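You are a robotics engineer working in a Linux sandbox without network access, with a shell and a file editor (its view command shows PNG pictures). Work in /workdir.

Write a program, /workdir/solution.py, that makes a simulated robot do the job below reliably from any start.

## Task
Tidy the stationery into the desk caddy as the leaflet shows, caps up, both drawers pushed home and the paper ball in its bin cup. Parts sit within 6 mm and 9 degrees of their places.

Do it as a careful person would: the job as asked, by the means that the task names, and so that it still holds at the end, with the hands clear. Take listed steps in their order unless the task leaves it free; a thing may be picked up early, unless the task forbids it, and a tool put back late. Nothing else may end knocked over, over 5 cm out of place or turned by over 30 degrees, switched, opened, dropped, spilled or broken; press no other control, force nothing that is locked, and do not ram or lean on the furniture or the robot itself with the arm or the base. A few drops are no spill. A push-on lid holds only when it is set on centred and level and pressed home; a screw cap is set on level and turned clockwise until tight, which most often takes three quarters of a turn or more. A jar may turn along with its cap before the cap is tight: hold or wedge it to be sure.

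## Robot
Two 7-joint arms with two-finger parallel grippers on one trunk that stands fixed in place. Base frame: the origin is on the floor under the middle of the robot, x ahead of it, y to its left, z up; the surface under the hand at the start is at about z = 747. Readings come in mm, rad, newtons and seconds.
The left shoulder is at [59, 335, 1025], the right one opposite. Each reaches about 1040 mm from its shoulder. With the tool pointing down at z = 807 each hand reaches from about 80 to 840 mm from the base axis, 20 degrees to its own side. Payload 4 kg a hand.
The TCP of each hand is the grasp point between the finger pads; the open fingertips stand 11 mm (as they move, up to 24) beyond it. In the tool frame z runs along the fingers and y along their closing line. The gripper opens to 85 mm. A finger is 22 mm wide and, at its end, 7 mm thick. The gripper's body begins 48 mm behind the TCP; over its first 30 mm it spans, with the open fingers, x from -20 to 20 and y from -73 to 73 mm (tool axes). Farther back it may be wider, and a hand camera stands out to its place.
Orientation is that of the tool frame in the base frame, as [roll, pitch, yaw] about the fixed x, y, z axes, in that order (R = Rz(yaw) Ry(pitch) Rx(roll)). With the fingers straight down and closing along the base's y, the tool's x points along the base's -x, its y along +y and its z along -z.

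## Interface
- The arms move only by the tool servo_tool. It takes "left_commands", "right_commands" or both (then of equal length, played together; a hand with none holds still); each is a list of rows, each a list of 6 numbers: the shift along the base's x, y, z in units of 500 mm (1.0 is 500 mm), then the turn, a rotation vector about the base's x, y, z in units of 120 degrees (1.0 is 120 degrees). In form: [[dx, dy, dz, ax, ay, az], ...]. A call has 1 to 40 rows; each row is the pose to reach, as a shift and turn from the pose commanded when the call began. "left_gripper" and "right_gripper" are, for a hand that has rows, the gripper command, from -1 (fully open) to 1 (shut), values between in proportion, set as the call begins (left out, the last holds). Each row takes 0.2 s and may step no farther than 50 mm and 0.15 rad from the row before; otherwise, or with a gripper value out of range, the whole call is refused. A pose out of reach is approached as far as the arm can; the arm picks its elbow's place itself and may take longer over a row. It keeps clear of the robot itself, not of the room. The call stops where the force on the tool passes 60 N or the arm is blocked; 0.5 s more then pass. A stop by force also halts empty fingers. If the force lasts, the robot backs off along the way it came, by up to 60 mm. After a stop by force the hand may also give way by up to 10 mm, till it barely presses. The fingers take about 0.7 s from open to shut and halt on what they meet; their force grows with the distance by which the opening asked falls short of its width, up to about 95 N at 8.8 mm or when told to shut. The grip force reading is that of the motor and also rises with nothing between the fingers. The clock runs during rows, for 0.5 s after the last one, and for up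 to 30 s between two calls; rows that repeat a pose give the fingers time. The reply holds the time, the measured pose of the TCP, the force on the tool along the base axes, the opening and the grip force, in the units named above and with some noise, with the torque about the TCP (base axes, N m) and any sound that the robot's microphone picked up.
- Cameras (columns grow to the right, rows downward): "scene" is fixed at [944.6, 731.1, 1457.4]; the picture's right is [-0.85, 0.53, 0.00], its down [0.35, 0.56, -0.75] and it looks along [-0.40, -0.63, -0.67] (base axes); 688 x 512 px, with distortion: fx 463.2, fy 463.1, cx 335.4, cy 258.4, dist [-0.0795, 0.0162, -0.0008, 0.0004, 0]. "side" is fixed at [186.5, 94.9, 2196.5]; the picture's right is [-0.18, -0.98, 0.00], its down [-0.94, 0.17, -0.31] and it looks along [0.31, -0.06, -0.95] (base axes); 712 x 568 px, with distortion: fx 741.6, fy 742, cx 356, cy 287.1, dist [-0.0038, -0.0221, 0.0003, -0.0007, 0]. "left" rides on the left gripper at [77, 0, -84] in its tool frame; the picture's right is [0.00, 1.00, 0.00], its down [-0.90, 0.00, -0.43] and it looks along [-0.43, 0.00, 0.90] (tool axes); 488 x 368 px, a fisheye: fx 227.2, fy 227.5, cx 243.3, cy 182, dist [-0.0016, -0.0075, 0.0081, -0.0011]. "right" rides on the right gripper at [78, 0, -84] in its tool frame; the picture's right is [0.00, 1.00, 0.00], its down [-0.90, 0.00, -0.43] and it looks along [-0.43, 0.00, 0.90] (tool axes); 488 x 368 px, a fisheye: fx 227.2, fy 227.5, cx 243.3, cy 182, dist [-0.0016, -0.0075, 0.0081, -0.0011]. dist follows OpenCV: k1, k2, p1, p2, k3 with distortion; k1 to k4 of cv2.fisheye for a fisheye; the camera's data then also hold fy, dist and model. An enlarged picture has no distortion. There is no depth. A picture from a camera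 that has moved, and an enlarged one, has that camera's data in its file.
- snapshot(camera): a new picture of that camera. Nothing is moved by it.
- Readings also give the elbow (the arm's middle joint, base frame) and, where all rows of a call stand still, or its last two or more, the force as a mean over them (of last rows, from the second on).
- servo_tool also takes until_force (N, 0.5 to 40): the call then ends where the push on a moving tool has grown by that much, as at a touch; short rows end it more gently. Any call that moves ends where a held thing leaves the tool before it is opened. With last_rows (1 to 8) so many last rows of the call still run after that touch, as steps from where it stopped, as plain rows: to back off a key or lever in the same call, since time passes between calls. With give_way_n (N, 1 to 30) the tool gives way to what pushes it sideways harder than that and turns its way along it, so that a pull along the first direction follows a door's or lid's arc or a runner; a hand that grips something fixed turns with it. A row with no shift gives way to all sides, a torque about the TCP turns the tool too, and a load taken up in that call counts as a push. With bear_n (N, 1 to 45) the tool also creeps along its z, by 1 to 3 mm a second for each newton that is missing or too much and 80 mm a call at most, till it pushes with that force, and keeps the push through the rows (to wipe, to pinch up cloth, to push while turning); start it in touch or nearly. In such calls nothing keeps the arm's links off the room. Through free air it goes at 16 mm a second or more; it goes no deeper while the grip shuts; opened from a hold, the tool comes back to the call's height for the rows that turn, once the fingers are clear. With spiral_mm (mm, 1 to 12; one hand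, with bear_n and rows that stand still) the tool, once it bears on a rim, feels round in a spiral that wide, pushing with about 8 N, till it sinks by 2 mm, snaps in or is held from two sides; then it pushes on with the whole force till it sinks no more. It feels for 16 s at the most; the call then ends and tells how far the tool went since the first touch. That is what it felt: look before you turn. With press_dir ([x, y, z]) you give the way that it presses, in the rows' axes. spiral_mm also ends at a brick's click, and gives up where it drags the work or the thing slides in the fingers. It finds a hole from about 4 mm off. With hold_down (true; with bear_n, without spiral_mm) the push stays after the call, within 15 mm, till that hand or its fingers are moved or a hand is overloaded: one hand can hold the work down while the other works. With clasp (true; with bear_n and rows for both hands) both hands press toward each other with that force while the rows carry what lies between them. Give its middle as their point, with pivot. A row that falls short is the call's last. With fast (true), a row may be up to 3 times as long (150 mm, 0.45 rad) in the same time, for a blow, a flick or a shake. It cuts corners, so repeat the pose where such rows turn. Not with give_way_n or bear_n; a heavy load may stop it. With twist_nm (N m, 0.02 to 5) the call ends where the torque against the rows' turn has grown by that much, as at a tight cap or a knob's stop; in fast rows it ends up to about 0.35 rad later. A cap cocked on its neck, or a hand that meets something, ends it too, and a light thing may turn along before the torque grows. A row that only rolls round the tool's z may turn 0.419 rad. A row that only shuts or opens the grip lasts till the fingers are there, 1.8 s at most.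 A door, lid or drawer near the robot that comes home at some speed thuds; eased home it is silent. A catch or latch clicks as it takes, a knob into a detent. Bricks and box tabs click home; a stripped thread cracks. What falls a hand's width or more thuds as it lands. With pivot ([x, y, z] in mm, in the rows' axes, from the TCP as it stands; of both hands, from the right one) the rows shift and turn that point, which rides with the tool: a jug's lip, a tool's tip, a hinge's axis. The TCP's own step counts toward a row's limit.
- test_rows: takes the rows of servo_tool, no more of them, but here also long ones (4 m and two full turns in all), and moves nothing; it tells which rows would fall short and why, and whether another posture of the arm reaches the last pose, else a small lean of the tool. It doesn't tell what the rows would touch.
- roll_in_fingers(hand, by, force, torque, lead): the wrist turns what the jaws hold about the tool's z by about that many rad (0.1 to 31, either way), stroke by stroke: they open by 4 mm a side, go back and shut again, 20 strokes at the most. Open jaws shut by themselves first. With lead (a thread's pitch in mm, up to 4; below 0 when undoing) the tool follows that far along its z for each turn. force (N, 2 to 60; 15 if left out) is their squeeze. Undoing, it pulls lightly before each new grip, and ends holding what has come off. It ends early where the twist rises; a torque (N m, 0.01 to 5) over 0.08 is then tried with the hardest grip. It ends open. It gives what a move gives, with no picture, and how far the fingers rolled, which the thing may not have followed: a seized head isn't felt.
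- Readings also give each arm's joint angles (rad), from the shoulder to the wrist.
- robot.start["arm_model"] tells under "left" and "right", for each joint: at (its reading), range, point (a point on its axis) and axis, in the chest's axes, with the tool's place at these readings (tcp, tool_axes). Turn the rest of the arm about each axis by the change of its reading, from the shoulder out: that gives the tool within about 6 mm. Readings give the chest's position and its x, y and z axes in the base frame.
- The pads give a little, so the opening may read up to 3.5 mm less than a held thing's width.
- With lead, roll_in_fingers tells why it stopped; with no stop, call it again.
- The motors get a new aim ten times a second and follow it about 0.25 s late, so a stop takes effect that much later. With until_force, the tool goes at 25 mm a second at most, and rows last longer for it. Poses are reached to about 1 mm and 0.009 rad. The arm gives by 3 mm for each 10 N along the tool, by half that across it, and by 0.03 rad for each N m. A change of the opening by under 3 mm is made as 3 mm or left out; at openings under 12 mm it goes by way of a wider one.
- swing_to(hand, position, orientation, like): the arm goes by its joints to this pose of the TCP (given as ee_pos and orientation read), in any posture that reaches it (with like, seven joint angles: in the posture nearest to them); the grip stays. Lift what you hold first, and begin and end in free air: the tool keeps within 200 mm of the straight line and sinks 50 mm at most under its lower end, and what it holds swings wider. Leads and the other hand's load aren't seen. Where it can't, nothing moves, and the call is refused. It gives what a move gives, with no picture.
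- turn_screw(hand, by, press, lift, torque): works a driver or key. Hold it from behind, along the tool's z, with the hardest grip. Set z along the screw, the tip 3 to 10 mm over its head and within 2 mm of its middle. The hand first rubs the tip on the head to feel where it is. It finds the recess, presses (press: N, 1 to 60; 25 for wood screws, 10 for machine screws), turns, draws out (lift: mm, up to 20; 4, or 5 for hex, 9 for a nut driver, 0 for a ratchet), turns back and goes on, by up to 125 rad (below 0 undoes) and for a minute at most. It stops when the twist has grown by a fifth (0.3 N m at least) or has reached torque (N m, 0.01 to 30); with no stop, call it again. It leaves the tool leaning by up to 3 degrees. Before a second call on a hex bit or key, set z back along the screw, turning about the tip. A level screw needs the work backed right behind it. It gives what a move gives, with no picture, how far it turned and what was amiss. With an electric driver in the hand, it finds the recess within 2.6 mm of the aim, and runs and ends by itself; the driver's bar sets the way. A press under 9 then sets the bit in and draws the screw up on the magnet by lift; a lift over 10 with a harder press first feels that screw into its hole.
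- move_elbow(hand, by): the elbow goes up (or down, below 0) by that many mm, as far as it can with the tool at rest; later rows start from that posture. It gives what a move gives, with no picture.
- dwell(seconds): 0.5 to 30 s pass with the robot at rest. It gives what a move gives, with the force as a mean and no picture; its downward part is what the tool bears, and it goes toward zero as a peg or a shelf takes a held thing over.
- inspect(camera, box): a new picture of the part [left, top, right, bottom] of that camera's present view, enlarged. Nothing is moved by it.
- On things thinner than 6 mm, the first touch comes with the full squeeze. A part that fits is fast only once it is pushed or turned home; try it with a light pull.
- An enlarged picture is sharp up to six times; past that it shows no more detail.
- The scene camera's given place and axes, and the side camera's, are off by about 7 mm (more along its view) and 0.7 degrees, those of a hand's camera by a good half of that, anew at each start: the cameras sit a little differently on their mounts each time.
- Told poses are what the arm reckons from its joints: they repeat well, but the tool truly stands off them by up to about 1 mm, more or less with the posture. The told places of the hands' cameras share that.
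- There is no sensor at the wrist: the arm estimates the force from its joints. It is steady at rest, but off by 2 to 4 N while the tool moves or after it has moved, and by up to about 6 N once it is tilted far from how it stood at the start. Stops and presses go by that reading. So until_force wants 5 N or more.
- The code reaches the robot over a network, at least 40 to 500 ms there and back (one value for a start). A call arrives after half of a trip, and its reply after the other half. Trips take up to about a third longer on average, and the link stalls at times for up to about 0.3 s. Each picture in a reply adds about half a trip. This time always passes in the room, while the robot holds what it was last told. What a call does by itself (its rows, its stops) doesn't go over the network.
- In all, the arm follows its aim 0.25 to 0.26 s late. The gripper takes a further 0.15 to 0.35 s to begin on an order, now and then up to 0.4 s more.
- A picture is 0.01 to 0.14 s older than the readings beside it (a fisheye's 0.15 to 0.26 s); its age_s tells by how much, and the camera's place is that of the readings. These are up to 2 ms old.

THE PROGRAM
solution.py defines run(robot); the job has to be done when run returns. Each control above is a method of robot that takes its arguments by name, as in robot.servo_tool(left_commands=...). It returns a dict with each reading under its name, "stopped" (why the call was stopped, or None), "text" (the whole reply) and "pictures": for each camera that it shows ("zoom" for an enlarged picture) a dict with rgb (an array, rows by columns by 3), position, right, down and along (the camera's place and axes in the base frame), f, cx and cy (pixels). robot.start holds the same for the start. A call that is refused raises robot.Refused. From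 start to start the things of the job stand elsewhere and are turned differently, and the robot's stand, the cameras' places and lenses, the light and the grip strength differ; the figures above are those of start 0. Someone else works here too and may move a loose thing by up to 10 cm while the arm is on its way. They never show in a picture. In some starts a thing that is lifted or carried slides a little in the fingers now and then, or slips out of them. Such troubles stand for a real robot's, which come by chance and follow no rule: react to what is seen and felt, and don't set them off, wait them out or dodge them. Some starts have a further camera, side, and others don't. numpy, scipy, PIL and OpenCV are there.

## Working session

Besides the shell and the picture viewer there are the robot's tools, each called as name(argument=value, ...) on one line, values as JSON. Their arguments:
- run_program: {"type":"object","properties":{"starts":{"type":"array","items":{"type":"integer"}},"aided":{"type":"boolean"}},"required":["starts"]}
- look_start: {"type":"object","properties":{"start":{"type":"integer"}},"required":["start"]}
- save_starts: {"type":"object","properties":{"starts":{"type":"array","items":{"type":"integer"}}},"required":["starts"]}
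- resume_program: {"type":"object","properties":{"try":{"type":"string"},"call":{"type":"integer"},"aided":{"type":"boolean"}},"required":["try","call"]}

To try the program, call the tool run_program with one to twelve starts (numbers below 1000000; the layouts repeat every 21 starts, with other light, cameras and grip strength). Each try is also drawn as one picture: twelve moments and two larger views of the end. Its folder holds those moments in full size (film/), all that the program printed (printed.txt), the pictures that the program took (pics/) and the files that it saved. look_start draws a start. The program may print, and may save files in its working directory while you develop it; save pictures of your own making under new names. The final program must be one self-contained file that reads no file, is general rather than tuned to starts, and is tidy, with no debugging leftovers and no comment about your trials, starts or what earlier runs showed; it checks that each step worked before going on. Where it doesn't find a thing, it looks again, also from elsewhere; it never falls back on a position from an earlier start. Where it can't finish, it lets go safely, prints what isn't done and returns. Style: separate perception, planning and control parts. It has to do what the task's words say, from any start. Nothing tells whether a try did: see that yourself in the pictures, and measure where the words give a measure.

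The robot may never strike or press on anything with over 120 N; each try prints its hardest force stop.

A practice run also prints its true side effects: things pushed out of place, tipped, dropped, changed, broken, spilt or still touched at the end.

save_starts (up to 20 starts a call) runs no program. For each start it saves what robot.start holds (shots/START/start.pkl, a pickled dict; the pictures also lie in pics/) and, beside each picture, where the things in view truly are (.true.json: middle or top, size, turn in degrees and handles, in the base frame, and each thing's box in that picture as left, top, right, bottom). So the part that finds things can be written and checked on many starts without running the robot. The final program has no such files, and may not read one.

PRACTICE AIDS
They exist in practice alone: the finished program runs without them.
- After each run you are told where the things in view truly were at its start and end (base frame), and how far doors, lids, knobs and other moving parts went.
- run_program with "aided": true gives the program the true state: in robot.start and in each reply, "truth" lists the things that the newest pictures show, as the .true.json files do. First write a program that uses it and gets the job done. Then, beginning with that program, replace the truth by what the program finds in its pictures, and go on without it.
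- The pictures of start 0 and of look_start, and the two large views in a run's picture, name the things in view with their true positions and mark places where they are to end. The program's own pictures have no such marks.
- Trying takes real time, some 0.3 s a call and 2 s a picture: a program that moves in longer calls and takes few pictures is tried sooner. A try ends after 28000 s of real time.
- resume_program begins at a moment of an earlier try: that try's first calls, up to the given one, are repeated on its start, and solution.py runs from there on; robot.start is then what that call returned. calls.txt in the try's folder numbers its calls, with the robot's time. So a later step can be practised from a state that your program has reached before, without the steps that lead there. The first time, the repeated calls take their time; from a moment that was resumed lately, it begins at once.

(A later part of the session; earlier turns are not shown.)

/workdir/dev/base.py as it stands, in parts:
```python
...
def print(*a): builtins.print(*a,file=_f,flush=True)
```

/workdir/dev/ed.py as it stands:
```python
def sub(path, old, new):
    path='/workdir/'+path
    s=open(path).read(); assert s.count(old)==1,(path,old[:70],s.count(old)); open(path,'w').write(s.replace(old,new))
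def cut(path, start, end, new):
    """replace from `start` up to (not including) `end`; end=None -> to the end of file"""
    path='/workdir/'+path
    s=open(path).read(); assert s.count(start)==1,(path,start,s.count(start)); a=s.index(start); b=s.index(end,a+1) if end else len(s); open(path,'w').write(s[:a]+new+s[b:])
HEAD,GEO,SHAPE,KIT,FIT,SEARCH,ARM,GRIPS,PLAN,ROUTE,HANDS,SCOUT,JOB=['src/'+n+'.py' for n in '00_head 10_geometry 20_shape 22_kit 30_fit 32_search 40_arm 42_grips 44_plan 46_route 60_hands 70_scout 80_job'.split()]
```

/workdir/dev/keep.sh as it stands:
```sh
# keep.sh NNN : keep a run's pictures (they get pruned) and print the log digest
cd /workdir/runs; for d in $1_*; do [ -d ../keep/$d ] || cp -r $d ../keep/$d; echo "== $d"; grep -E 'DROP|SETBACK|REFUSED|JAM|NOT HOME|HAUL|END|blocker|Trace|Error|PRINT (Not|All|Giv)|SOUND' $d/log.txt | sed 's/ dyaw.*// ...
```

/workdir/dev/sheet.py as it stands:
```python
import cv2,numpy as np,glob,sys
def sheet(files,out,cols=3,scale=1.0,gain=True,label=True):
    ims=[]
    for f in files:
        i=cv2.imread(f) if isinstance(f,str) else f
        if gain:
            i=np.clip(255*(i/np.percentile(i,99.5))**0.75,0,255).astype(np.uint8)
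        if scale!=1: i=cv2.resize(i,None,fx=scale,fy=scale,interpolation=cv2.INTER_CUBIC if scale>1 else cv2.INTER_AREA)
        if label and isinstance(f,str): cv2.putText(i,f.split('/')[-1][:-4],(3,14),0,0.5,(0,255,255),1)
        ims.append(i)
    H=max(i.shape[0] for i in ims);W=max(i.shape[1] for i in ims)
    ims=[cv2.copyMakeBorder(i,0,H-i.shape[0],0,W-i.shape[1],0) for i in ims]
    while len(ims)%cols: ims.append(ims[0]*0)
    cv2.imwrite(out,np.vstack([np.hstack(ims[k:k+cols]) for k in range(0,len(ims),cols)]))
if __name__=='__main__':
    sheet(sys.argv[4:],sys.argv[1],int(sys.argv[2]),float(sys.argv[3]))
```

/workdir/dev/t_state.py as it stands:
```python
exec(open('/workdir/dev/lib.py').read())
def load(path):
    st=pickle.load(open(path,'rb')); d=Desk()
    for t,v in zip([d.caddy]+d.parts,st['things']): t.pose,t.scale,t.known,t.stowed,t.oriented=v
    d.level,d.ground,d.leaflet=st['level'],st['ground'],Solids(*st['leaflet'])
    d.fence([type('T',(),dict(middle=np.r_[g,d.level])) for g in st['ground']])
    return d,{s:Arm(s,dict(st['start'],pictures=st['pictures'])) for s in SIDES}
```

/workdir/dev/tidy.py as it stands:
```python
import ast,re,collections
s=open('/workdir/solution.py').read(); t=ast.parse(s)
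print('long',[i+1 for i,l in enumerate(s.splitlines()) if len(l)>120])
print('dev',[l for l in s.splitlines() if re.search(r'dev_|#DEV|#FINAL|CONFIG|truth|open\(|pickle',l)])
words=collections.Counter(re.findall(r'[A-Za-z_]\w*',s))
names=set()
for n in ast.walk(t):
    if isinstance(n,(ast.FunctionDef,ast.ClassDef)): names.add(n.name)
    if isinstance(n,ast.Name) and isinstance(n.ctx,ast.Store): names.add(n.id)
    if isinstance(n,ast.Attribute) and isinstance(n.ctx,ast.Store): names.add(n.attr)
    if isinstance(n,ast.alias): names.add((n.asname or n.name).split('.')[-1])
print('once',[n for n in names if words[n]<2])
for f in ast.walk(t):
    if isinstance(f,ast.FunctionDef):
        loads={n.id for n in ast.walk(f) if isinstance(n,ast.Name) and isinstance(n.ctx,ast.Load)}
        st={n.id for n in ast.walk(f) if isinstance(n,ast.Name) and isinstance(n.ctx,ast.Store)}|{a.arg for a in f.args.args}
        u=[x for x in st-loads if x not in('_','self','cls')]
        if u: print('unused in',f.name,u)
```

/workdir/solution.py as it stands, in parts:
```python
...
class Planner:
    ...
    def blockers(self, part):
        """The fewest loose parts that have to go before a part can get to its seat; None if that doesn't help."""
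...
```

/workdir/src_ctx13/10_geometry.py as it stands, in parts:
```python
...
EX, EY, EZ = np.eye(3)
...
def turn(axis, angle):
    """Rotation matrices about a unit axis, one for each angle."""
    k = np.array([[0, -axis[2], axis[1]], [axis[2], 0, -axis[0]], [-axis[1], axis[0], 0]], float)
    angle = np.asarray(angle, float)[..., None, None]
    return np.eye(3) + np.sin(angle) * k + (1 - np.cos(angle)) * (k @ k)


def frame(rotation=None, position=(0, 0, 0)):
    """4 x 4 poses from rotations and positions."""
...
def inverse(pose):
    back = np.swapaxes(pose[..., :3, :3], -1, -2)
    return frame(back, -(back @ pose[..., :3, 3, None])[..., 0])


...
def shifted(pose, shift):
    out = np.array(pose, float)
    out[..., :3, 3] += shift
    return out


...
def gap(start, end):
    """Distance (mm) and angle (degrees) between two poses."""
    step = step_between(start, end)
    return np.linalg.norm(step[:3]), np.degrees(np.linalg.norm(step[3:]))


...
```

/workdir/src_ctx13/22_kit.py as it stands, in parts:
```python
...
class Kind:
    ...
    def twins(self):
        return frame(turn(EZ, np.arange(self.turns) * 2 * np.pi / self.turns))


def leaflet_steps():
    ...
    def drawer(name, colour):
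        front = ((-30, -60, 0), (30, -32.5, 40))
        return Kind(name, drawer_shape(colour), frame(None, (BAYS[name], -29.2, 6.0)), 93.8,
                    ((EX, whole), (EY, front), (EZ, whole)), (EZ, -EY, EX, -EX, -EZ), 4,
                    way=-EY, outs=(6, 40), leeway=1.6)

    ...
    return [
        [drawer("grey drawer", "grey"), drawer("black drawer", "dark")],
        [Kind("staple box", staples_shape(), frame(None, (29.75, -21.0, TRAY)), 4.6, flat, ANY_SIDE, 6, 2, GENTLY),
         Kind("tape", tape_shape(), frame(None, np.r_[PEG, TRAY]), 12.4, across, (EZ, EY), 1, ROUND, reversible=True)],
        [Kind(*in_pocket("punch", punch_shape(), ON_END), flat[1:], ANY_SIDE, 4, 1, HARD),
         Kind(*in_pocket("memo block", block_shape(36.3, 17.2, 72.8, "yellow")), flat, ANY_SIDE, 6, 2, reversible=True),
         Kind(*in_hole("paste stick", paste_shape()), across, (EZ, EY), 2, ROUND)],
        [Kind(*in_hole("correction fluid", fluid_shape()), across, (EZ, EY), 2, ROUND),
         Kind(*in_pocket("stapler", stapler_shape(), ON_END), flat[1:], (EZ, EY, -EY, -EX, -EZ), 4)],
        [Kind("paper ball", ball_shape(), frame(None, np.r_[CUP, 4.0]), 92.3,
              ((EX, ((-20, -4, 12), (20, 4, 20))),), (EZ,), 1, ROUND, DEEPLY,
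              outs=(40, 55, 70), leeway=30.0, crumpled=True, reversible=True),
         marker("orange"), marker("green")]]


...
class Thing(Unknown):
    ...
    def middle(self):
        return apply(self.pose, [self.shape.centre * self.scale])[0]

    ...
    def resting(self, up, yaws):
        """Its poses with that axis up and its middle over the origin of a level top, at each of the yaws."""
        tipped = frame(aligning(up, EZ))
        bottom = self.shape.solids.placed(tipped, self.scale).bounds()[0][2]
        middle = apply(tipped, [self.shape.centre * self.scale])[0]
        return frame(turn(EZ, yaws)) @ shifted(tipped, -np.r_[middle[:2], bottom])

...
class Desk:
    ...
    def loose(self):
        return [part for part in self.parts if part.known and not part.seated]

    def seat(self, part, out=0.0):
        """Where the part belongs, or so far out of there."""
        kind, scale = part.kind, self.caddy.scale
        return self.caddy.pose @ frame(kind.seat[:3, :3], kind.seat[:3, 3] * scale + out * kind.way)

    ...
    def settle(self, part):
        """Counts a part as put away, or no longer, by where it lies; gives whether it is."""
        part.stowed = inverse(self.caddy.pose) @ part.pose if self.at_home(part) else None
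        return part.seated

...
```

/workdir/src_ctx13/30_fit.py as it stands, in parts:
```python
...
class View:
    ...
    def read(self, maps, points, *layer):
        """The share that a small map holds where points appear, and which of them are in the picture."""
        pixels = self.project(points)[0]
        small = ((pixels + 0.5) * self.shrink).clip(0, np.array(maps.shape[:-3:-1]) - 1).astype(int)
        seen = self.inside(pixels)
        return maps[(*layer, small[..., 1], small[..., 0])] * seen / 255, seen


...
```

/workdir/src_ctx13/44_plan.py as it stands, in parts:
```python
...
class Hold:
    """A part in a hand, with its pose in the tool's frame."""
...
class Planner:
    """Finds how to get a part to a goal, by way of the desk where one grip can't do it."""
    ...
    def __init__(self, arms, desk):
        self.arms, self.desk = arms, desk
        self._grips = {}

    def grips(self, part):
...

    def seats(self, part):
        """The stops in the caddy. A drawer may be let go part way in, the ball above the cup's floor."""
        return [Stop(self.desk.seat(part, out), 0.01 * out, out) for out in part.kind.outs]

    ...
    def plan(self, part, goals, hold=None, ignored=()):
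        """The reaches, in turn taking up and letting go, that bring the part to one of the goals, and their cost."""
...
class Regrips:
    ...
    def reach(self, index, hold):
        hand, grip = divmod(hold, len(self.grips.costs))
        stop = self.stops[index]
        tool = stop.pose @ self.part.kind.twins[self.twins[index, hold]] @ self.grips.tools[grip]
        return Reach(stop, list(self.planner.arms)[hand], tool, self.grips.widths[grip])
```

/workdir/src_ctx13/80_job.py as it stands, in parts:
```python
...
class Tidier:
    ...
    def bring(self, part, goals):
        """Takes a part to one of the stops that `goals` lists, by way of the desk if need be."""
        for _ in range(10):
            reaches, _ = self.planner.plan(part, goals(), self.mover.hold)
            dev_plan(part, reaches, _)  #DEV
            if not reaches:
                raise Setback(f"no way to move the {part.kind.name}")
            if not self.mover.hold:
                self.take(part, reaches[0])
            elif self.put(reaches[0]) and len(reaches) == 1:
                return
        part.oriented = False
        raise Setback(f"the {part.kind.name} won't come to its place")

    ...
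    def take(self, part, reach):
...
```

```bash
cd /workdir && nproc; grep -n "^ANY_SIDE" src/22_kit.py; grep -n "def punch_shape" -A20 src/22_kit.py; grep -n "def drawer_shape" -A22 src/22_kit.py; cat > dev/t_brittle.py <<'EOF'
"""for tumbled parts: is there a plan, and does it survive the true (untipped) hold +-3 deg?  '.' ok  'b' brittle  'X' none"""
exec(open('/workdir/dev/t_state.py').read())
STATES={'stapler':'state0725','punch':'state0481','black drawer':'state0223','tape':'state0414','memo block':'state0547','staple box':'state0345','paste stick':'state0610','correction fluid':'state0672'}
name=sys.argv[1]
d,arms=load(f'keep/035_start110/{STATES[name]}.pkl')
P=Planner(arms,d); st=[p for p in d.parts if p.kind.name==name][0]
for p in d.loose():
    if p is not st: p.known=False
for k in map(int,sys.argv[2].split(',')):
  up=st.kind.ups[k]
  for xy in ((560,50),(776,80),(760,-590)):
    s='';t=time.time()
    for pose in st.resting(up,np.radians(np.arange(7,360,30))):
        st.pose=shifted(pose,[*xy,d.level]); r,c=P.plan(st,P.seats(st))
        if not r: s+=' X  '; continue
        planned=inverse(r[0].tool)@r[0].stop.pose; true=inverse(r[0].tool)@st.pose
        a0=Rotation.from_matrix(true[:3,:3]@planned[:3,:3].T).as_rotvec()[1]
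        n=[len(P.plan(st,P.seats(st),Hold(r[0].side,st,frame(turn(EY,a0+np.radians(a)))@planned,r[0].width))[0] or [0]*99) for a in (-2,2)]
        s+=f" {len(r)//2}{'t' if gap(planned,true)[1]>1 else ' '}"+('B' if max(n)==99 else 'b' if max(n)>len(r) else '.')
    print(name,up,xy,s,f'{time.time()-t:.0f}s',flush=True)
EOF
export OMP_NUM_THREADS=1; (python3 dev/t_brittle.py stapler 4,1,3 > my/b1.txt 2>&1 &  python3 dev/t_brittle.py punch 4,5,1 > my/b2.txt 2>&1 & python3 dev/t_brittle.py 'black drawer' 4,2 > my/b3.txt 2>&1 & python3 dev/t_brittle.py tape 1 > my/b4.txt 2>&1 & wait); cat my/b[1-4].txt
```

```text
2
192:ANY_SIDE = (EZ, -EZ, EX, -EX, EY, -EY)
83:def punch_shape():
84-    """The sole is at z = 0, the lever's rod toward +y."""
85-    shape = Shape()
86-    shape.box((-49.4, -27.8, 0), (49.4, 27.8, 5), "blue", 1.5)
87-    shape.solid((-47, -24, 4), (47, 24, 9))
88-    shape.box((-50, -22.2, 9), (-45.9, 25.9, 30), None, 1.3)
89-    shape.box((45.9, -22.2, 9), (50, 25.9, 30), None, 1.3)
90-    shape.box((-49.3, -27.1, 28.5), (49.3, 21.2, 35), None, 2.0)
91-    shape.edges = shape.edges[(np.abs(shape.edges[:, 0]) > 31) | (shape.edges[:, 1] < 15) | (shape.edges[:, 2] < 20)]
92-    shape.field((-47, -25, 35), (47, -6, 35), EZ, "blue")
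93-    shape.line((-31.3, -4.4, 34.6), (31.3, -4.4, 34.6), EZ, EY)
94-    for side in (-1, 1):
95-        shape.field((side * 50, -20, 11), (side * 50, 23, 28), side * EX, "blue")
96-        shape.line((side * 31.3, -4.4, 34.6), (side * 31.3, 19, 34.6), EZ, -side * EX)
97-        shape.line((-side * 30, 19, 24.9), (side * 30, 19, 24.9), 0 * EX, 0 * EX, 1.6)
98-    for face in (EY, EZ):
99-        shape.field((-24, 19, 24.9) + face, (24, 19, 24.9) + face, face, "steel")
100-    shape.solids.halves[-1, 1], shape.solids.poses[-1, 1, 3] = 11.35, -15.75
101-    shape.solid((-49.3, -4.4, 28.5), (-31.3, 21.2, 35))
102-    shape.solid((31.3, -4.4, 28.5), (49.3, 21.2, 35))
103-    shape.solid((-32, 18.3, 24.2), (32, 19.7, 25.6))
64:def drawer_shape(colour):
65-    """The knob points to -y. Its underside shows none of the clips and deep shadows that its inside does."""
66-    shape, low, high = Shape(), (-27.15, -35.7), (27.15, 53.7)
67-    shape.box((*low, 0), (*high, 33.9), fillet=0.3)
68-    shape.solids, shape.centre = block((*low, 0), (*high, 2)), np.array([0, 9.0, 17])
69-    for near, far in walls(low, high, 2.3):
70-        shape.solid((*near, 0), (*far, 33.9))
71-    shape.rim((-24.9, -33.35, 33.9), (24.9, 51.3, 33.9), EZ)
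72-    shape.box((-4.65, -53.1, 8.2), (4.65, -35.7, 28.4), colour, 1.1)
73-    shape.telltale = block((-9, -60, 0), (9, -38, 34))
74-    for x, face in ((27.15, EX), (-27.15, -EX)):
75-        shape.field((x, -34, 3), (x, 52, 31), face, colour)
76-    for y, face in ((-35.7, -EY), (53.7, EY)):
77-        shape.field((-25, y, 3), (25, y, 31), face, colour)
78-    shape.field((-24, -32, 2), (24, 50, 2), EZ, colour)
79-    shape.field((-19, -27, 0), (19, 45, 0), -EZ, "blank " + colour)
80-    return shape
81-
82-
83-def punch_shape():
84-    """The sole is at z = 0, the lever's rod toward +y."""
85-    shape = Shape()
86-    shape.box((-49.4, -27.8, 0), (49.4, 27.8, 5), "blue", 1.5)
stapler [-0. -0. -1.] (560, 50)  1 b 1 b 1 b 1 . 1 . 1 . 1 . 1 . 1 . 1 . 1 . 1 . 8s
stapler [-0. -0. -1.] (776, 80)  X   2tB 2tB 2 . 2 . 1 . 1 . 1 . 1 . 1t. X   X   13s
stapler [-0. -0. -1.] (760, -590)  1tB 1tB 1tB 1 . 1 . 1 . 1 . 1 . 1t. 1tB 1tB 1tB 18s
stapler [0. 1. 0.] (560, 50)  2 . 2 . 2 . 2 . 2 . 2 . 2 . 2 . 2 . 2 . 2 . 2 . 33s
stapler [0. 1. 0.] (776, 80)  2 . 2 . 2 . 3 . 3 . 3 . 3 . 3 . 3 . 2 . 2 . 2 . 34s
stapler [0. 1. 0.] (760, -590)  2 . 2 . 2t. 3 . 3 . 3 . 3 . 3 . 2tb 2 . 2 . 2 . 34s
stapler [-1. -0. -0.] (560, 50)  1 . 1 . 1 . 1 . 1 . 1 . 1 . 1 . 1 . 1 . 1 . 1 . 2s
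stapler [-1. -0. -0.] (776, 80)  1 . 1 . 1 . 1 . 1 . 1 . 1 . 1 . 1 . 2 . 2 . 1 . 7s
stapler [-1. -0. -0.] (760, -590)  1 . 1 . 2 . 1 . 1 . 1 . 1 . 1 . 2 . 1 . 1 . 1 . 7s
punch [0. 1. 0.] (560, 50)  1 . 1 . 1 . 1 . 1 . 1 . 1 . 1 . 1 . 1 . 1 . 1 . 4s
punch [0. 1. 0.] (776, 80)  1 . 1 . 1 . 3 . 3 . 3 . 3 . 3 . 3 . 1 . 1 . 1 . 21s
punch [0. 1. 0.] (760, -590)  1 . 2 . 2t. 3 . 3 . 3 . 3 . 3 . 2tB 1 . 1 . 1 . 28s
punch [-0. -1. -0.] (560, 50)  2 . 2 . 1 . 1 . 2 . 2 . 2 . 2 . 2 . 2 . 2 . 2 . 35s
punch [-0. -1. -0.] (776, 80)  1 . 1 . 1 . 3 . 3 . 3 . 3 . 3 . 3 . 2 . 2 . 2 . 30s
punch [-0. -1. -0.] (760, -590)  1 . 2 . 2t. 3 . 3 . 3 . 3 . 3 . 2tB 1 b 1 . 1 . 29s
punch [-0. -0. -1.] (560, 50)  2 . 2 . 2 . 1 . 1 . 1 . 1 . 1 . 1 . 1 . 1 . 1 . 10s
punch [-0. -0. -1.] (776, 80)  2 . 2 . 2 . 2 . 2 . 1 . 1 . 1 . 1 . 2 . 2 . 2 . 14s
punch [-0. -0. -1.] (760, -590)  2 . 2 . 2t. 1 . 1 . 1 . 1 . 1 . 1t. 2 . 2 . 2 . 12s
black drawer [-0. -0. -1.] (560, 50)  2 . 2 . 2 . 2 . 2 . 2 . 2 . 2 . 2 B 2 . 2 . 2 B 37s
black drawer [-0. -0. -1.] (776, 80)  2tB X   X   X   2tB 2tB 2 . 2 . 2 . 2 . 2 . 2 . 26s
black drawer [-0. -0. -1.] (760, -590)  2tB 2tB 2tB 2tB 2tB 2tB 2 . 2 . 2 . 2 . 2 B 2t. 36s
black drawer [1. 0. 0.] (560, 50)  2 . 2 . 2 . 2 . 2 . 2 . 2 . 2 . 2 . 2 . 2 . 2 . 44s
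black drawer [1. 0. 0.] (776, 80)  2 . 2 . 2 . 3 . 3 . 3 . 2 . 2 . 2 . 2 . 2 . 2 . 37s
black drawer [1. 0. 0.] (760, -590)  2 . 3 . 3 . 3 . 3 . 3t. 2 . 2 . 2 . 2 . 2 . 2 . 23s
tape [0. 1. 0.] (560, 50)  1 . 1 . 1 . 1 . 1 . 1 . 1 . 1 . 1 . 1 . 1 . 1 . 2s
tape [0. 1. 0.] (776, 80)  1 . X   X   X   X   1 . 1 . 1 . 1 . 1 . 1 . 1 . 2s
tape [0. 1. 0.] (760, -590)  X   X   X   X   X   1 . 1 . 1 . 1 . 1 . 1 . X   2s
```

```bash
cd /workdir && python3 - <<'EOF'
exec(open('/workdir/dev/ed.py').read())
sub(KIT,"(EZ, -EY, EX, -EX, -EZ), 4,","(EZ, -EY, EX, -EX, -EZ), 5,")
sub(KIT,"(EZ, EY, -EY, -EX, -EZ), 4)","(EZ, EY, -EY, -EX, -EZ), 5)")
sub(PLAN,"        self._grips = {}\n","        self._grips, self._tries = {}, {}\n")
sub(PLAN,'''    def seats(self, part):
''','''    def count_try(self, part, reach):
        """Notes a try to take a part. From the third on, grips from that direction get dearer, so others get a turn."""
        grips = self.grips(part)
        directions = (reach.stop.pose @ part.kind.twins[:, None] @ grips.tools)[..., :3, 2]
        alike = np.max(directions @ reach.tool[:3, 2], 0) > 0.995
        self._tries[part] = self._tries.get(part, 0) + alike.astype(int)
        grips.costs[alike & (self._tries[part] > 2)] += self.REGRIP

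    def seats(self, part):
''')
sub(JOB,'''            if not self.mover.hold:
                self.take(part, reaches[0])
''','''            if not self.mover.hold:
                self.planner.count_try(part, reaches[0])
                self.take(part, reaches[0])
''')
EOF
export OMP_NUM_THREADS=1; (python3 dev/t_brittle.py stapler 4,0 > my/b1.txt 2>&1 & python3 dev/t_brittle.py 'black drawer' 4 > my/b3.txt 2>&1 & wait); cat my/b[13].txt; cat dev/build.py; sed -n 765,782p keep/053_start215/calls.txt | tr '\n' ';'
```

```text
stapler [-0. -0. -1.] (560, 50)  1 b 1 b 1 b 1 . 1 . 1 . 1 . 1 . 1 . 1 . 1 . 1 . 3s
stapler [-0. -0. -1.] (776, 80)  2 . 2 . 2 . 2 . 2 . 1 . 1 . 1 . 1 . 2 . 2 . 2 . 13s
stapler [-0. -0. -1.] (760, -590)  2 . 2 . 1tb 1 . 1 . 1 . 1 . 1 . 1t. 2 . 2 . 2 . 11s
stapler [0. 0. 1.] (560, 50)  1 . 1 . 1 . 1 . 1 . 2 . 2 . 2 . 1 . 1 . 1 . 1 . 13s
stapler [0. 0. 1.] (776, 80)  1 . 1 . 1 . 2 . 2 . 2 . 2 . 2 . 2 . 1 . 1 . 1 . 45s
stapler [0. 0. 1.] (760, -590)  1 . 2 . 2t. 2 . 2 . 2 . 2 . 2 . 2t. 1 . 1 . 1 . 30s
black drawer [-0. -0. -1.] (560, 50)  2 . 2 . 2 . 2 . 2 . 2 . 2 . 2 . 2 b 2 . 2 . 2 b 29s
black drawer [-0. -0. -1.] (776, 80)  3 . 3 . 3 . 3 . 3 . 3 . 2 . 2 . 2 . 2 . 2 . 2 . 32s
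black drawer [-0. -0. -1.] (760, -590)  3 . 3 . 3 . 3 . 3 . 2tb 2 . 2 . 2 . 2 . 2 b 2t. 31s
"""build.py final | build.py [key=python-value ...]"""
import sys,glob,re
src='\n\n'.join(open(p).read() for p in sorted(glob.glob('/workdir/src/*.py')))
if sys.argv[1:]==['final']:
    src=''.join(l.replace('#FINAL ','') for l in src.splitlines(True) if '#DEV' not in l)
else:
    cfg={k:v for k,v in (a.split('=',1) for a in sys.argv[1:])}
    extra=open(cfg.pop('extra')).read() if 'extra' in cfg else ''
    if 'only' in cfg: cfg['only']=cfg['only'].split(',')
    src+='\n\nCONFIG = '+repr(cfg)+'\n'+open('/workdir/dev/hooks.py').read()+extra
compile(src,'solution.py','exec'); open('/workdir/solution.py','w').write(src); print(len(src.splitlines()),'lines')
765 1214.3 s swing_to;766 1215.4 s dwell;767 1215.6 s inspect;768 1219.2 s servo_tool;769 1220.5 s servo_tool;770 1221.6 s dwell;771 1223.3 s servo_tool;772 1224.5 s dwell;773 1224.6 s inspect;774 1228.7 s swing_to;775 1229.9 s dwell;776 1231.1 s servo_tool;777 1232.1 s servo_tool;778 1234.5 s swing_to;779 1237.1 s swing_to;780 1238.3 s dwell;781 1238.5 s inspect;782 1240.1 s swing_to;
```

```bash
cd /workdir && python3 dev/build.py only=stapler
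```

```text
3126 lines
```

run_program(starts=[215], aided=true)

```text
start 215: the program ran to its end; ended at 475 s after 255 calls; force stops 0; side effects: none; picture: runs/054_start215/film.png
truly, at the start (base frame, mm): desk caddy middle [717.0, -253.0, 803.0], turned 7.0 degrees; pocket punch middle [532.0, 215.0, 771.0], turned 115.0 degrees; pocket stapler middle [768.0, 295.0, 768.0], turned -160.0 degrees; memo block middle [776.0, -593.0, 791.0], turned -44.0 degrees; paste stick middle [707.0, -399.0, 801.0], turned -91.0 degrees; correction fluid middle [798.0, -40.0, 790.0], turned 67.0 degrees; board marker middle [454.0, -406.0, 763.0], turned -121.0 degrees; board marker middle [527.0, -570.0, 763.0], turned 79.0 degrees; sticky tape middle [621.0, 82.0, 761.0], turned 14.0 degrees; staple box middle [667.0, 159.0, 763.0], turned -158.0 degrees; clip drawer middle [678.0, -59.0, 771.0], turned 48.0 degrees; clip drawer middle [522.0, -57.0, 771.0], turned -11.0 degrees; paper ball middle [655.0, -394.0, 770.0], turned -103.0 degrees
truly, at the end (base frame, mm): desk caddy middle [717.0, -253.0, 803.0], turned 7.0 degrees; pocket punch middle [532.0, 215.0, 771.0], turned 115.0 degrees; pocket stapler middle [600.0, -259.0, 807.0], turned -169.0 degrees; memo block middle [776.0, -593.0, 791.0], turned -44.0 degrees; paste stick middle [707.0, -399.0, 801.0], turned -91.0 degrees; correction fluid middle [798.0, -40.0, 790.0], turned 67.0 degrees; board marker middle [454.0, -406.0, 763.0], turned -121.0 degrees; board marker middle [527.0, -570.0, 763.0], turned 79.0 degrees; sticky tape middle [621.0, 82.0, 761.0], turned 14.0 degrees; staple box middle [667.0, 159.0, 763.0], turned -158.0 degrees; clip drawer middle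 [678.0, -59.0, 771.0], turned 48.0 degrees; clip drawer middle [522.0, -57.0, 771.0], turned -11.0 degrees; paper ball middle [655.0, -394.0, 770.0], turned -103.0 degrees
truly, parts that move: end desk cable flap turns from 0 (shut) to 95 (open) degrees: -0 at the start, -0 to -0 on the way, -0 at the end
```

```bash
cd /workdir && sh dev/keep.sh 054 8; ls keep/054_start215 | grep state; cat > dev/mk_215.py <<'EOF'
exec(open('/workdir/dev/t_state.py').read())
path=sorted(glob.glob('keep/054_start215/state*.pkl'))[0]
st=pickle.load(open(path,'rb')); d,arms=load(path)
for p in d.parts[:8]: p.pose=d.seat(p); p.oriented=p.known=True; d.settle(p)
s,b=d.parts[8:10]
s.pose=shifted(s.pose,np.r_[np.array([760,120])-s.middle[:2],0]); s.oriented=True
# the ball had been set aside: take its place from a picture of that try
j=json.load(open('keep/053_start215/pics/856_zoom.json')); u,v=(1008-880)/.45,95/.45
ray=np.array(j['along'])+np.array(j['right'])*(u-j['cx'])/j['f']+np.array(j['down'])*(v-j['cy'])/j['f']
at=j['position']+ray*(b.middle[2]-j['position'][2])/ray[2]; print(at); b.pose=shifted(b.pose,at-b.middle)
st['things']=[(t.pose,t.scale,t.known,t.stowed,t.oriented) for t in [d.caddy]+d.parts]; st['calls']=777
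pickle.dump(st,open('keep/state215.pkl','wb'))
EOF
OMP_NUM_THREADS=1 python3 dev/mk_215.py; python3 dev/build.py only=stapler state=/workdir/keep/state215.pkl; ls -d runs/053_start215
```

```text
== 054_start215
 164    339 SETBACK stapler the stapler isn't where it was | err [ 2.29 -3.38  6.43]
 255    475 PRINT Not done: grey drawer, black drawer, staple box, tape, punch, memo block, paste stick, correction fluid, paper ball, orange marker, 
 255    475 END 412 MB rt 390 cpu 77
state0115.pkl
3126 lines
runs/053_start215Traceback (most recent call last):
  File "/workdir/dev/mk_215.py", line 8, in <module>
    j=json.load(open('keep/053_start215/pics/856_zoom.json')); u,v=(1008-880)/.45,95/.45
      ^^^^
NameError: name 'json' is not defined. Did you forget to import 'json'?
```

resume_program(try="053_start215", call=777, aided=true)

```text
start 215: the program crashed; ended at 1232 s after 0 calls; force stops 0; side effects: none; picture: runs/055_start215/film.png
truly, at the start (base frame, mm): desk caddy middle [717.0, -253.0, 803.0], turned 7.0 degrees; pocket punch middle [532.0, 215.0, 771.0], turned 115.0 degrees; pocket stapler middle [768.0, 295.0, 768.0], turned -160.0 degrees; memo block middle [776.0, -593.0, 791.0], turned -44.0 degrees; paste stick middle [707.0, -399.0, 801.0], turned -91.0 degrees; correction fluid middle [798.0, -40.0, 790.0], turned 67.0 degrees; board marker middle [454.0, -406.0, 763.0], turned -121.0 degrees; board marker middle [527.0, -570.0, 763.0], turned 79.0 degrees; sticky tape middle [621.0, 82.0, 761.0], turned 14.0 degrees; staple box middle [667.0, 159.0, 763.0], turned -158.0 degrees; clip drawer middle [678.0, -59.0, 771.0], turned 48.0 degrees; clip drawer middle [522.0, -57.0, 771.0], turned -11.0 degrees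; paper ball middle [655.0, -394.0, 770.0], turned -103.0 degrees
truly, at the end (base frame, mm): 
truly, parts that move: end desk cable flap turns from 0 (shut) to 95 (open) degrees: -0 at the start, -0 to -0 on the way, -0 at the end
Traceback (most recent call last):
  File "solution.py", line 3119, in run
    st = _D['state'] = pickle.load(open(CONFIG['state'], 'rb')); _D['reading'] = robot.start
                                   ~~~~^^^^^^^^^^^^^^^^^^^^^^^
FileNotFoundError: [Errno 2] No such file or directory: '/workdir/keep/state215.pkl'
```

```bash
cd /workdir && sed -i '1a import json' dev/mk_215.py && OMP_NUM_THREADS=1 python3 dev/mk_215.py && ls -la keep/state215.pkl; awk '$1>=115 && $1<=200' keep/054_start215/log.txt | grep -v -E "swing|line " | cut -c1-190
```

```text
[504.19  79.71 769.19]
-rw-r--r-- 1 agent agent 367655 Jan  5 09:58 keep/state215.pkl
 115    246 examine paper ball False [(0.7)] 0 | err [ 0.76 -0.8  -0.81] dyaw 102 tilt 0
 115    246 CHECKPOINT stapler rt 198 cpu 62
 122    257 examine stapler False [(0.71), (0.42), (0.38), (0.38), (0.38), (0.34)] 0 | err [-0.22 -0.04 -0.19] dyaw 0 tilt 0
 122    257 belied  stapler 0.71 0.42 
 123    257 glance staple box 0.74 1.0 0.1 | err [ 0.32 -0.17  0.85] dyaw 0 tilt 0
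 124    257 glance tape 0.68 0.9 0.1 | err [0.79 0.04 0.69] dyaw -20 tilt 0
 125    257 glance punch 0.53 1.3 0.2 | err [ 1.39 -0.8   1.06] dyaw -0 tilt 0
 125    257 plan stapler 4.3 l30/w21@[760. 292. 782.] > l30/w21@[ 460. -212.  783.] > r45/w21@[ 460. -259.  781.] > r45/w21@[ 598. -246.  847.]out0 rt 211
 134    280 glance stapler 0.83 0.6 0.0 | err [-0.22 -0.04 -0.19] dyaw 0 tilt 0
 137    286 squeeze  stapler 0.3 2 16.7 
 140    290 held stapler 0.47 [ 2.06  1.37 -1.03  0.6  -2.8   1.21] False | err [2.68 1.85 6.65] dyaw 1 tilt 2
 140    290 plan stapler 4.0 l27/w21@[ 459. -211.  784.] > r45/w21@[ 460. -259.  781.] > r45/w21@[ 598. -246.  847.]out0 rt 230
 149    310 held stapler 0.59 [ 0.55  1.55 -0.53 -0.51  0.64 -0.73] False | err [ 1.11 -1.23  6.47] dyaw 0 tilt 1
 157    323 plan stapler 0.9 r46/w21@[ 461. -258.  787.] > r45/w21@[ 598. -246.  847.]out0 rt 259
 164    339 glance stapler 0.34 5.1 2.3 | err [ 2.29 -3.38  6.43] dyaw 1 tilt 0
 164    339 SETBACK stapler the stapler isn't where it was | err [ 2.29 -3.38  6.43] dyaw 1 tilt 0
 164    339 PRINT Setback: the stapler isn't where it was
 169    348 examine stapler True [(0.71)] 2 | err [  0.29 -10.56   2.49] dyaw 1 tilt 0
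 169    348 belied  stapler 0.73 0.53 
 170    348 glance grey drawer 0.78 0.2 0.2 | err [0.17 0.11 0.5 ] dyaw -0 tilt 0
 171    348 glance black drawer 0.8 1.9 0.2 | err [ 0.03 -0.22  1.31] dyaw -0 tilt 0
 172    348 glance green marker 0.71 0.7 0.4 | err [ 0.39 -1.17 -0.59] dyaw -180 tilt 90
 172    348 plan stapler 0.9 r59/w21@[ 459. -262.  781.] > r30/w21@[ 599. -249.  844.]out0 rt 277
 177    358 glance stapler 0.65 1.0 1.7 | err [  0.29 -10.56   2.49] dyaw 1 tilt 0
 180    364 squeeze  stapler 0.3 2 15.8 
 183    366 held stapler 0.61 [-0.57 -1.24  1.12  0.5   0.58 -0.04] False | err [  0.3  -12.57   2.7 ] dyaw 0 tilt 0
 183    366 plan stapler 0.2 r30/w21@[ 598. -250.  842.]out0 rt 289
 196    386 held stapler 0.7 [ -0.21  -3.37 -12.03  -0.26  -0.18  -2.03] 0.82 | err [ 0.18 -0.17  0.05] dyaw 12 tilt 91
 196    386 plan stapler 0.2 r30/w21@[ 598. -247.  854.]out0 rt 312
```

resume_program(try="053_start215", call=777, aided=true)

```text
start 215: the program ran to its end; ended at 1471 s after 140 calls; force stops 0; side effects: none; picture: runs/056_start215/film.png
truly, at the start (base frame, mm): desk caddy middle [717.0, -253.0, 803.0], turned 7.0 degrees; pocket punch middle [532.0, 215.0, 771.0], turned 115.0 degrees; pocket stapler middle [768.0, 295.0, 768.0], turned -160.0 degrees; memo block middle [776.0, -593.0, 791.0], turned -44.0 degrees; paste stick middle [707.0, -399.0, 801.0], turned -91.0 degrees; correction fluid middle [798.0, -40.0, 790.0], turned 67.0 degrees; board marker middle [454.0, -406.0, 763.0], turned -121.0 degrees; board marker middle [527.0, -570.0, 763.0], turned 79.0 degrees; sticky tape middle [621.0, 82.0, 761.0], turned 14.0 degrees; staple box middle [667.0, 159.0, 763.0], turned -158.0 degrees; clip drawer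 middle [678.0, -59.0, 771.0], turned 48.0 degrees; clip drawer middle [522.0, -57.0, 771.0], turned -11.0 degrees; paper ball middle [655.0, -394.0, 770.0], turned -103.0 degrees
truly, at the end (base frame, mm): desk caddy middle [717.0, -253.0, 803.0], turned 7.0 degrees; pocket punch middle [612.0, -218.0, 810.0], turned -121.0 degrees; pocket stapler middle [599.0, -258.0, 807.0], turned -121.0 degrees; memo block middle [684.0, -210.0, 796.0], turned 7.0 degrees; paste stick middle [740.0, -203.0, 807.0], turned -50.0 degrees; correction fluid middle [605.0, -310.0, 796.0], turned 92.0 degrees; board marker middle [454.0, -406.0, 763.0], turned -121.0 degrees; board marker middle [527.0, -570.0, 763.0], turned 79.0 degrees; sticky tape middle [649.0, -283.0, 806.0], turned -16.0 degrees; staple box middle [707.0, -276.0, 808.0], turned -173.0 degrees; clip drawer middle [648.0, -291.0, 777.0], turned 7.0 degrees; clip drawer middle [708.0, -284.0, 777.0], turned 6.0 degrees; paper ball middle [501.0, 79.0, 770.0], turned -54.0 degrees
truly, parts that move: end desk cable flap turns from 0 (shut) to 95 (open) degrees: -0 at the start, -0 to -0 on the way, -0 at the end
```

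```bash
cd /workdir && sh dev/keep.sh 056 8; grep -E " plan | examine | DONE| belied" keep/056_start215/log.txt | cut -c1-200; F=$(ls keep/056_start215/v*.jpg | grep -E "examine" | tail -3 | head -2); echo $F; python3 dev/sheet.py my/a.png 2 0.6 $F
```

```text
== 056_start215
 917   1471 PRINT Not done: paper ball, orange marker, green marker
 917   1471 END 169 MB rt 190 cpu 16
 782   1239 examine stapler True [(0.57)] 0 
 782   1239 belied  stapler 0.55 0.8 
 787   1249 examine stapler False [(0.74), (0.52), (0.51), (0.46), (0.44), (0.42)] 180 
 788   1249 plan stapler 4.3 l30/w21@[750. 102. 782.] > l30/w21@[500. -72. 783.] > r45/w21@[ 500. -119.  781.] > r45/w21@[ 601. -271.  847.]out0 rt 21
 805   1284 plan stapler 3.9 l29/w21@[500. -72. 784.] > r45/w21@[ 500. -119.  781.] > r45/w21@[ 601. -271.  847.]out0 rt 40
 820   1316 plan stapler 0.9 r45/w21@[ 499. -119.  781.] > r45/w21@[ 601. -271.  847.]out0 rt 64
 836   1344 plan stapler 0.3 r46/w21@[ 601. -271.  845.]out0 rt 81
 878   1403 examine stapler True [(0.83)] 90 | err [-0.19  0.29  0.18] dyaw -59 tilt 90
 878   1403 belied  stapler 0.76 0.47 
 878   1403 DONE stapler [-0.2  0.6  2.3] | err [-0.19  0.29  0.18] dyaw -59 tilt 90
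 885   1414 examine caddy True [(0.76)] 0 | err [ 0.3  -0.53 -0.35] dyaw -0 tilt 0 s 1.0103/1.009 foot 754.0
keep/056_start215/v0787_examine.jpg keep/056_start215/v0878_examine.jpg
```

View /workdir/my/a.png

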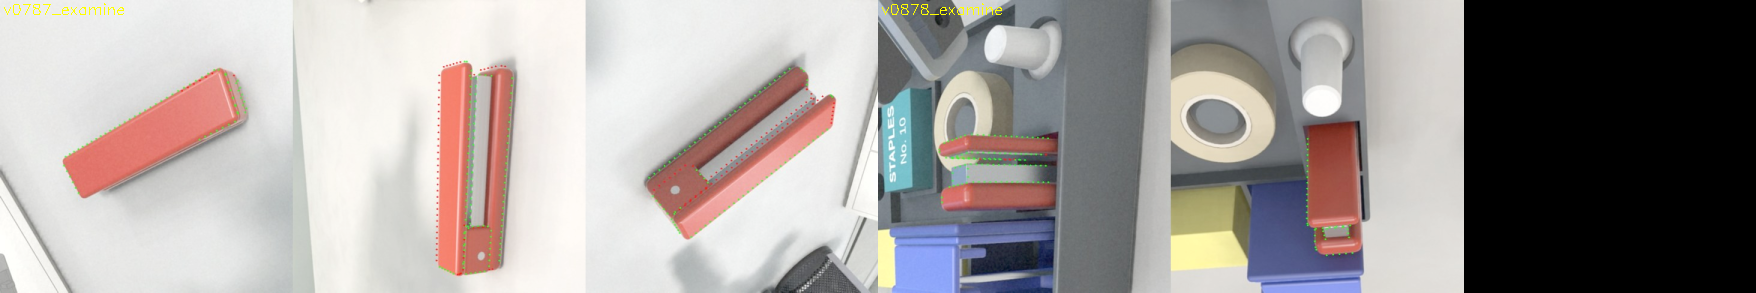

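```bash
cd /workdir && cat > dev/t_tries.py <<'EOF'
exec(open('/workdir/dev/t_state.py').read())
for name,state in (('stapler','0725'),('tape','0414'),('paper ball','0826'),('black drawer','0223'),('green marker','0943')):
    d,arms=load(f'keep/035_start110/state{state}.pkl'); P=Planner(arms,d); p=[p for p in d.parts if p.kind.name==name][0]; s=''
    for k in range(7):
        r,c=P.plan(p,P.seats(p)); P.count_try(p,r[0]); s+=f" {r[0].side[0]}{np.degrees(np.arccos(-r[0].tool[2,2].clip(-1,1))):.0f}x{len(r)//2}({c:.1f})"
    print(name,s)
EOF
OMP_NUM_THREADS=1 python3 dev/t_tries.py; python3 dev/build.py final && python3 dev/tidy.py; diff keep/final_051.py solution.py; cp solution.py keep/final_057.py; rm -rf src_ctx14; cp -r src src_ctx14
```

```text
stapler  l15x2(5.9) l15x2(5.9) l15x2(5.9) l30x2(5.9) l30x2(5.9) l30x2(5.9) l45x2(6.1)
tape  r15x1(1.4) r15x1(1.4) r15x1(1.4) r0x1(1.7) r0x1(1.7) r0x1(1.7) r60x1(1.7)
paper ball  r30x1(2.1) r30x1(2.1) r30x1(2.1) r15x1(2.2) r15x1(2.2) r15x1(2.2) r45x1(2.5)
2999 lines
long []
dev []
once []
557c557
<                     ((EX, whole), (EY, front), (EZ, whole)), (EZ, -EY, EX, -EX, -EZ), 4,
---
>                     ((EX, whole), (EY, front), (EZ, whole)), (EZ, -EY, EX, -EX, -EZ), 5,
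571c571
<          Kind(*in_pocket("stapler", stapler_shape(), ON_END), flat[1:], (EZ, EY, -EY, -EX, -EZ), 4)],
---
>          Kind(*in_pocket("stapler", stapler_shape(), ON_END), flat[1:], (EZ, EY, -EY, -EX, -EZ), 5)],
1654c1654
<         self._grips = {}
---
>         self._grips, self._tries = {}, {}
1660a1661,1668
>     def count_try(self, part, reach):
>         """Notes a try to take a part. From the third on, grips from that direction get dearer, so others get a turn."""
>         grips = self.grips(part)
>         directions = (reach.stop.pose @ part.kind.twins[:, None] @ grips.tools)[..., :3, 2]
>         alike = np.max(directions @ reach.tool[:3, 2], 0) > 0.995
>         self._tries[part] = self._tries.get(part, 0) + alike.astype(int)
>         grips.costs[alike & (self._tries[part] > 2)] += self.REGRIP
> 
2807a2816
>                 self.planner.count_try(part, reaches[0])Traceback (most recent call last):
  File "/workdir/dev/t_tries.py", line 5, in <module>
    r,c=P.plan(p,P.seats(p)); P.count_try(p,r[0]); s+=f" {r[0].side[0]}{np.degrees(np.arccos(-r[0].tool[2,2].clip(-1,1))):.0f}x{len(r)//2}({c:.1f})"
                                            ~^^^
TypeError: 'NoneType' object is not subscriptable
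```

```bash
cd /workdir && cat > dev/t_tries.py <<'EOF'
exec(open('/workdir/dev/t_state.py').read())
for name,state in (('black drawer','0223'),('green marker','0943'),('punch','0481')):
    d,arms=load(f'keep/035_start110/state{state}.pkl'); P=Planner(arms,d); p=[p for p in d.parts if p.kind.name==name][0]; s=''
    B=P.blockers(p); print('in the way:',[b.kind.name for b in B])
    for b in B: b.known=False
    for k in range(7):
        r,c=P.plan(p,P.seats(p)); P.count_try(p,r[0]); s+=f" {r[0].side[0]}{np.degrees(np.arccos(-r[0].tool[2,2].clip(-1,1))):.0f}x{len(r)//2}({c:.1f})"
    print(name,s)
EOF
OMP_NUM_THREADS=1 python3 dev/t_tries.py; grep blocker keep/035_start110/log.txt | cut -c1-60; cmp solution.py keep/final_057.py && echo final-in-place
```

```text
in the way: ['paste stick']
black drawer  r15x1(1.0) r15x1(1.0) r15x1(1.0) r0x1(1.1) r0x1(1.1) r0x1(1.1) r15x1(1.2)
in the way: []
green marker  r0x1(1.4) r0x1(1.4) r0x1(1.4) r30x1(1.5) r30x1(1.5) r30x1(1.5) r15x1(1.6)
in the way: []
punch  l15x1(1.0) l15x1(1.0) l15x1(1.0) l30x1(1.0) l30x1(1.0) l30x1(1.0) l0x1(1.2)
 118    231 blocker paper ball | err [-0.08 -0.95 -0.35] dya
 235    412 blocker paste stick | err [-0.73 -0.03  0.04] dy
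final-in-place
```

```bash
cd /workdir && cmp solution.py keep/final_057.py && echo final-in-place
```

```text
final-in-place
```

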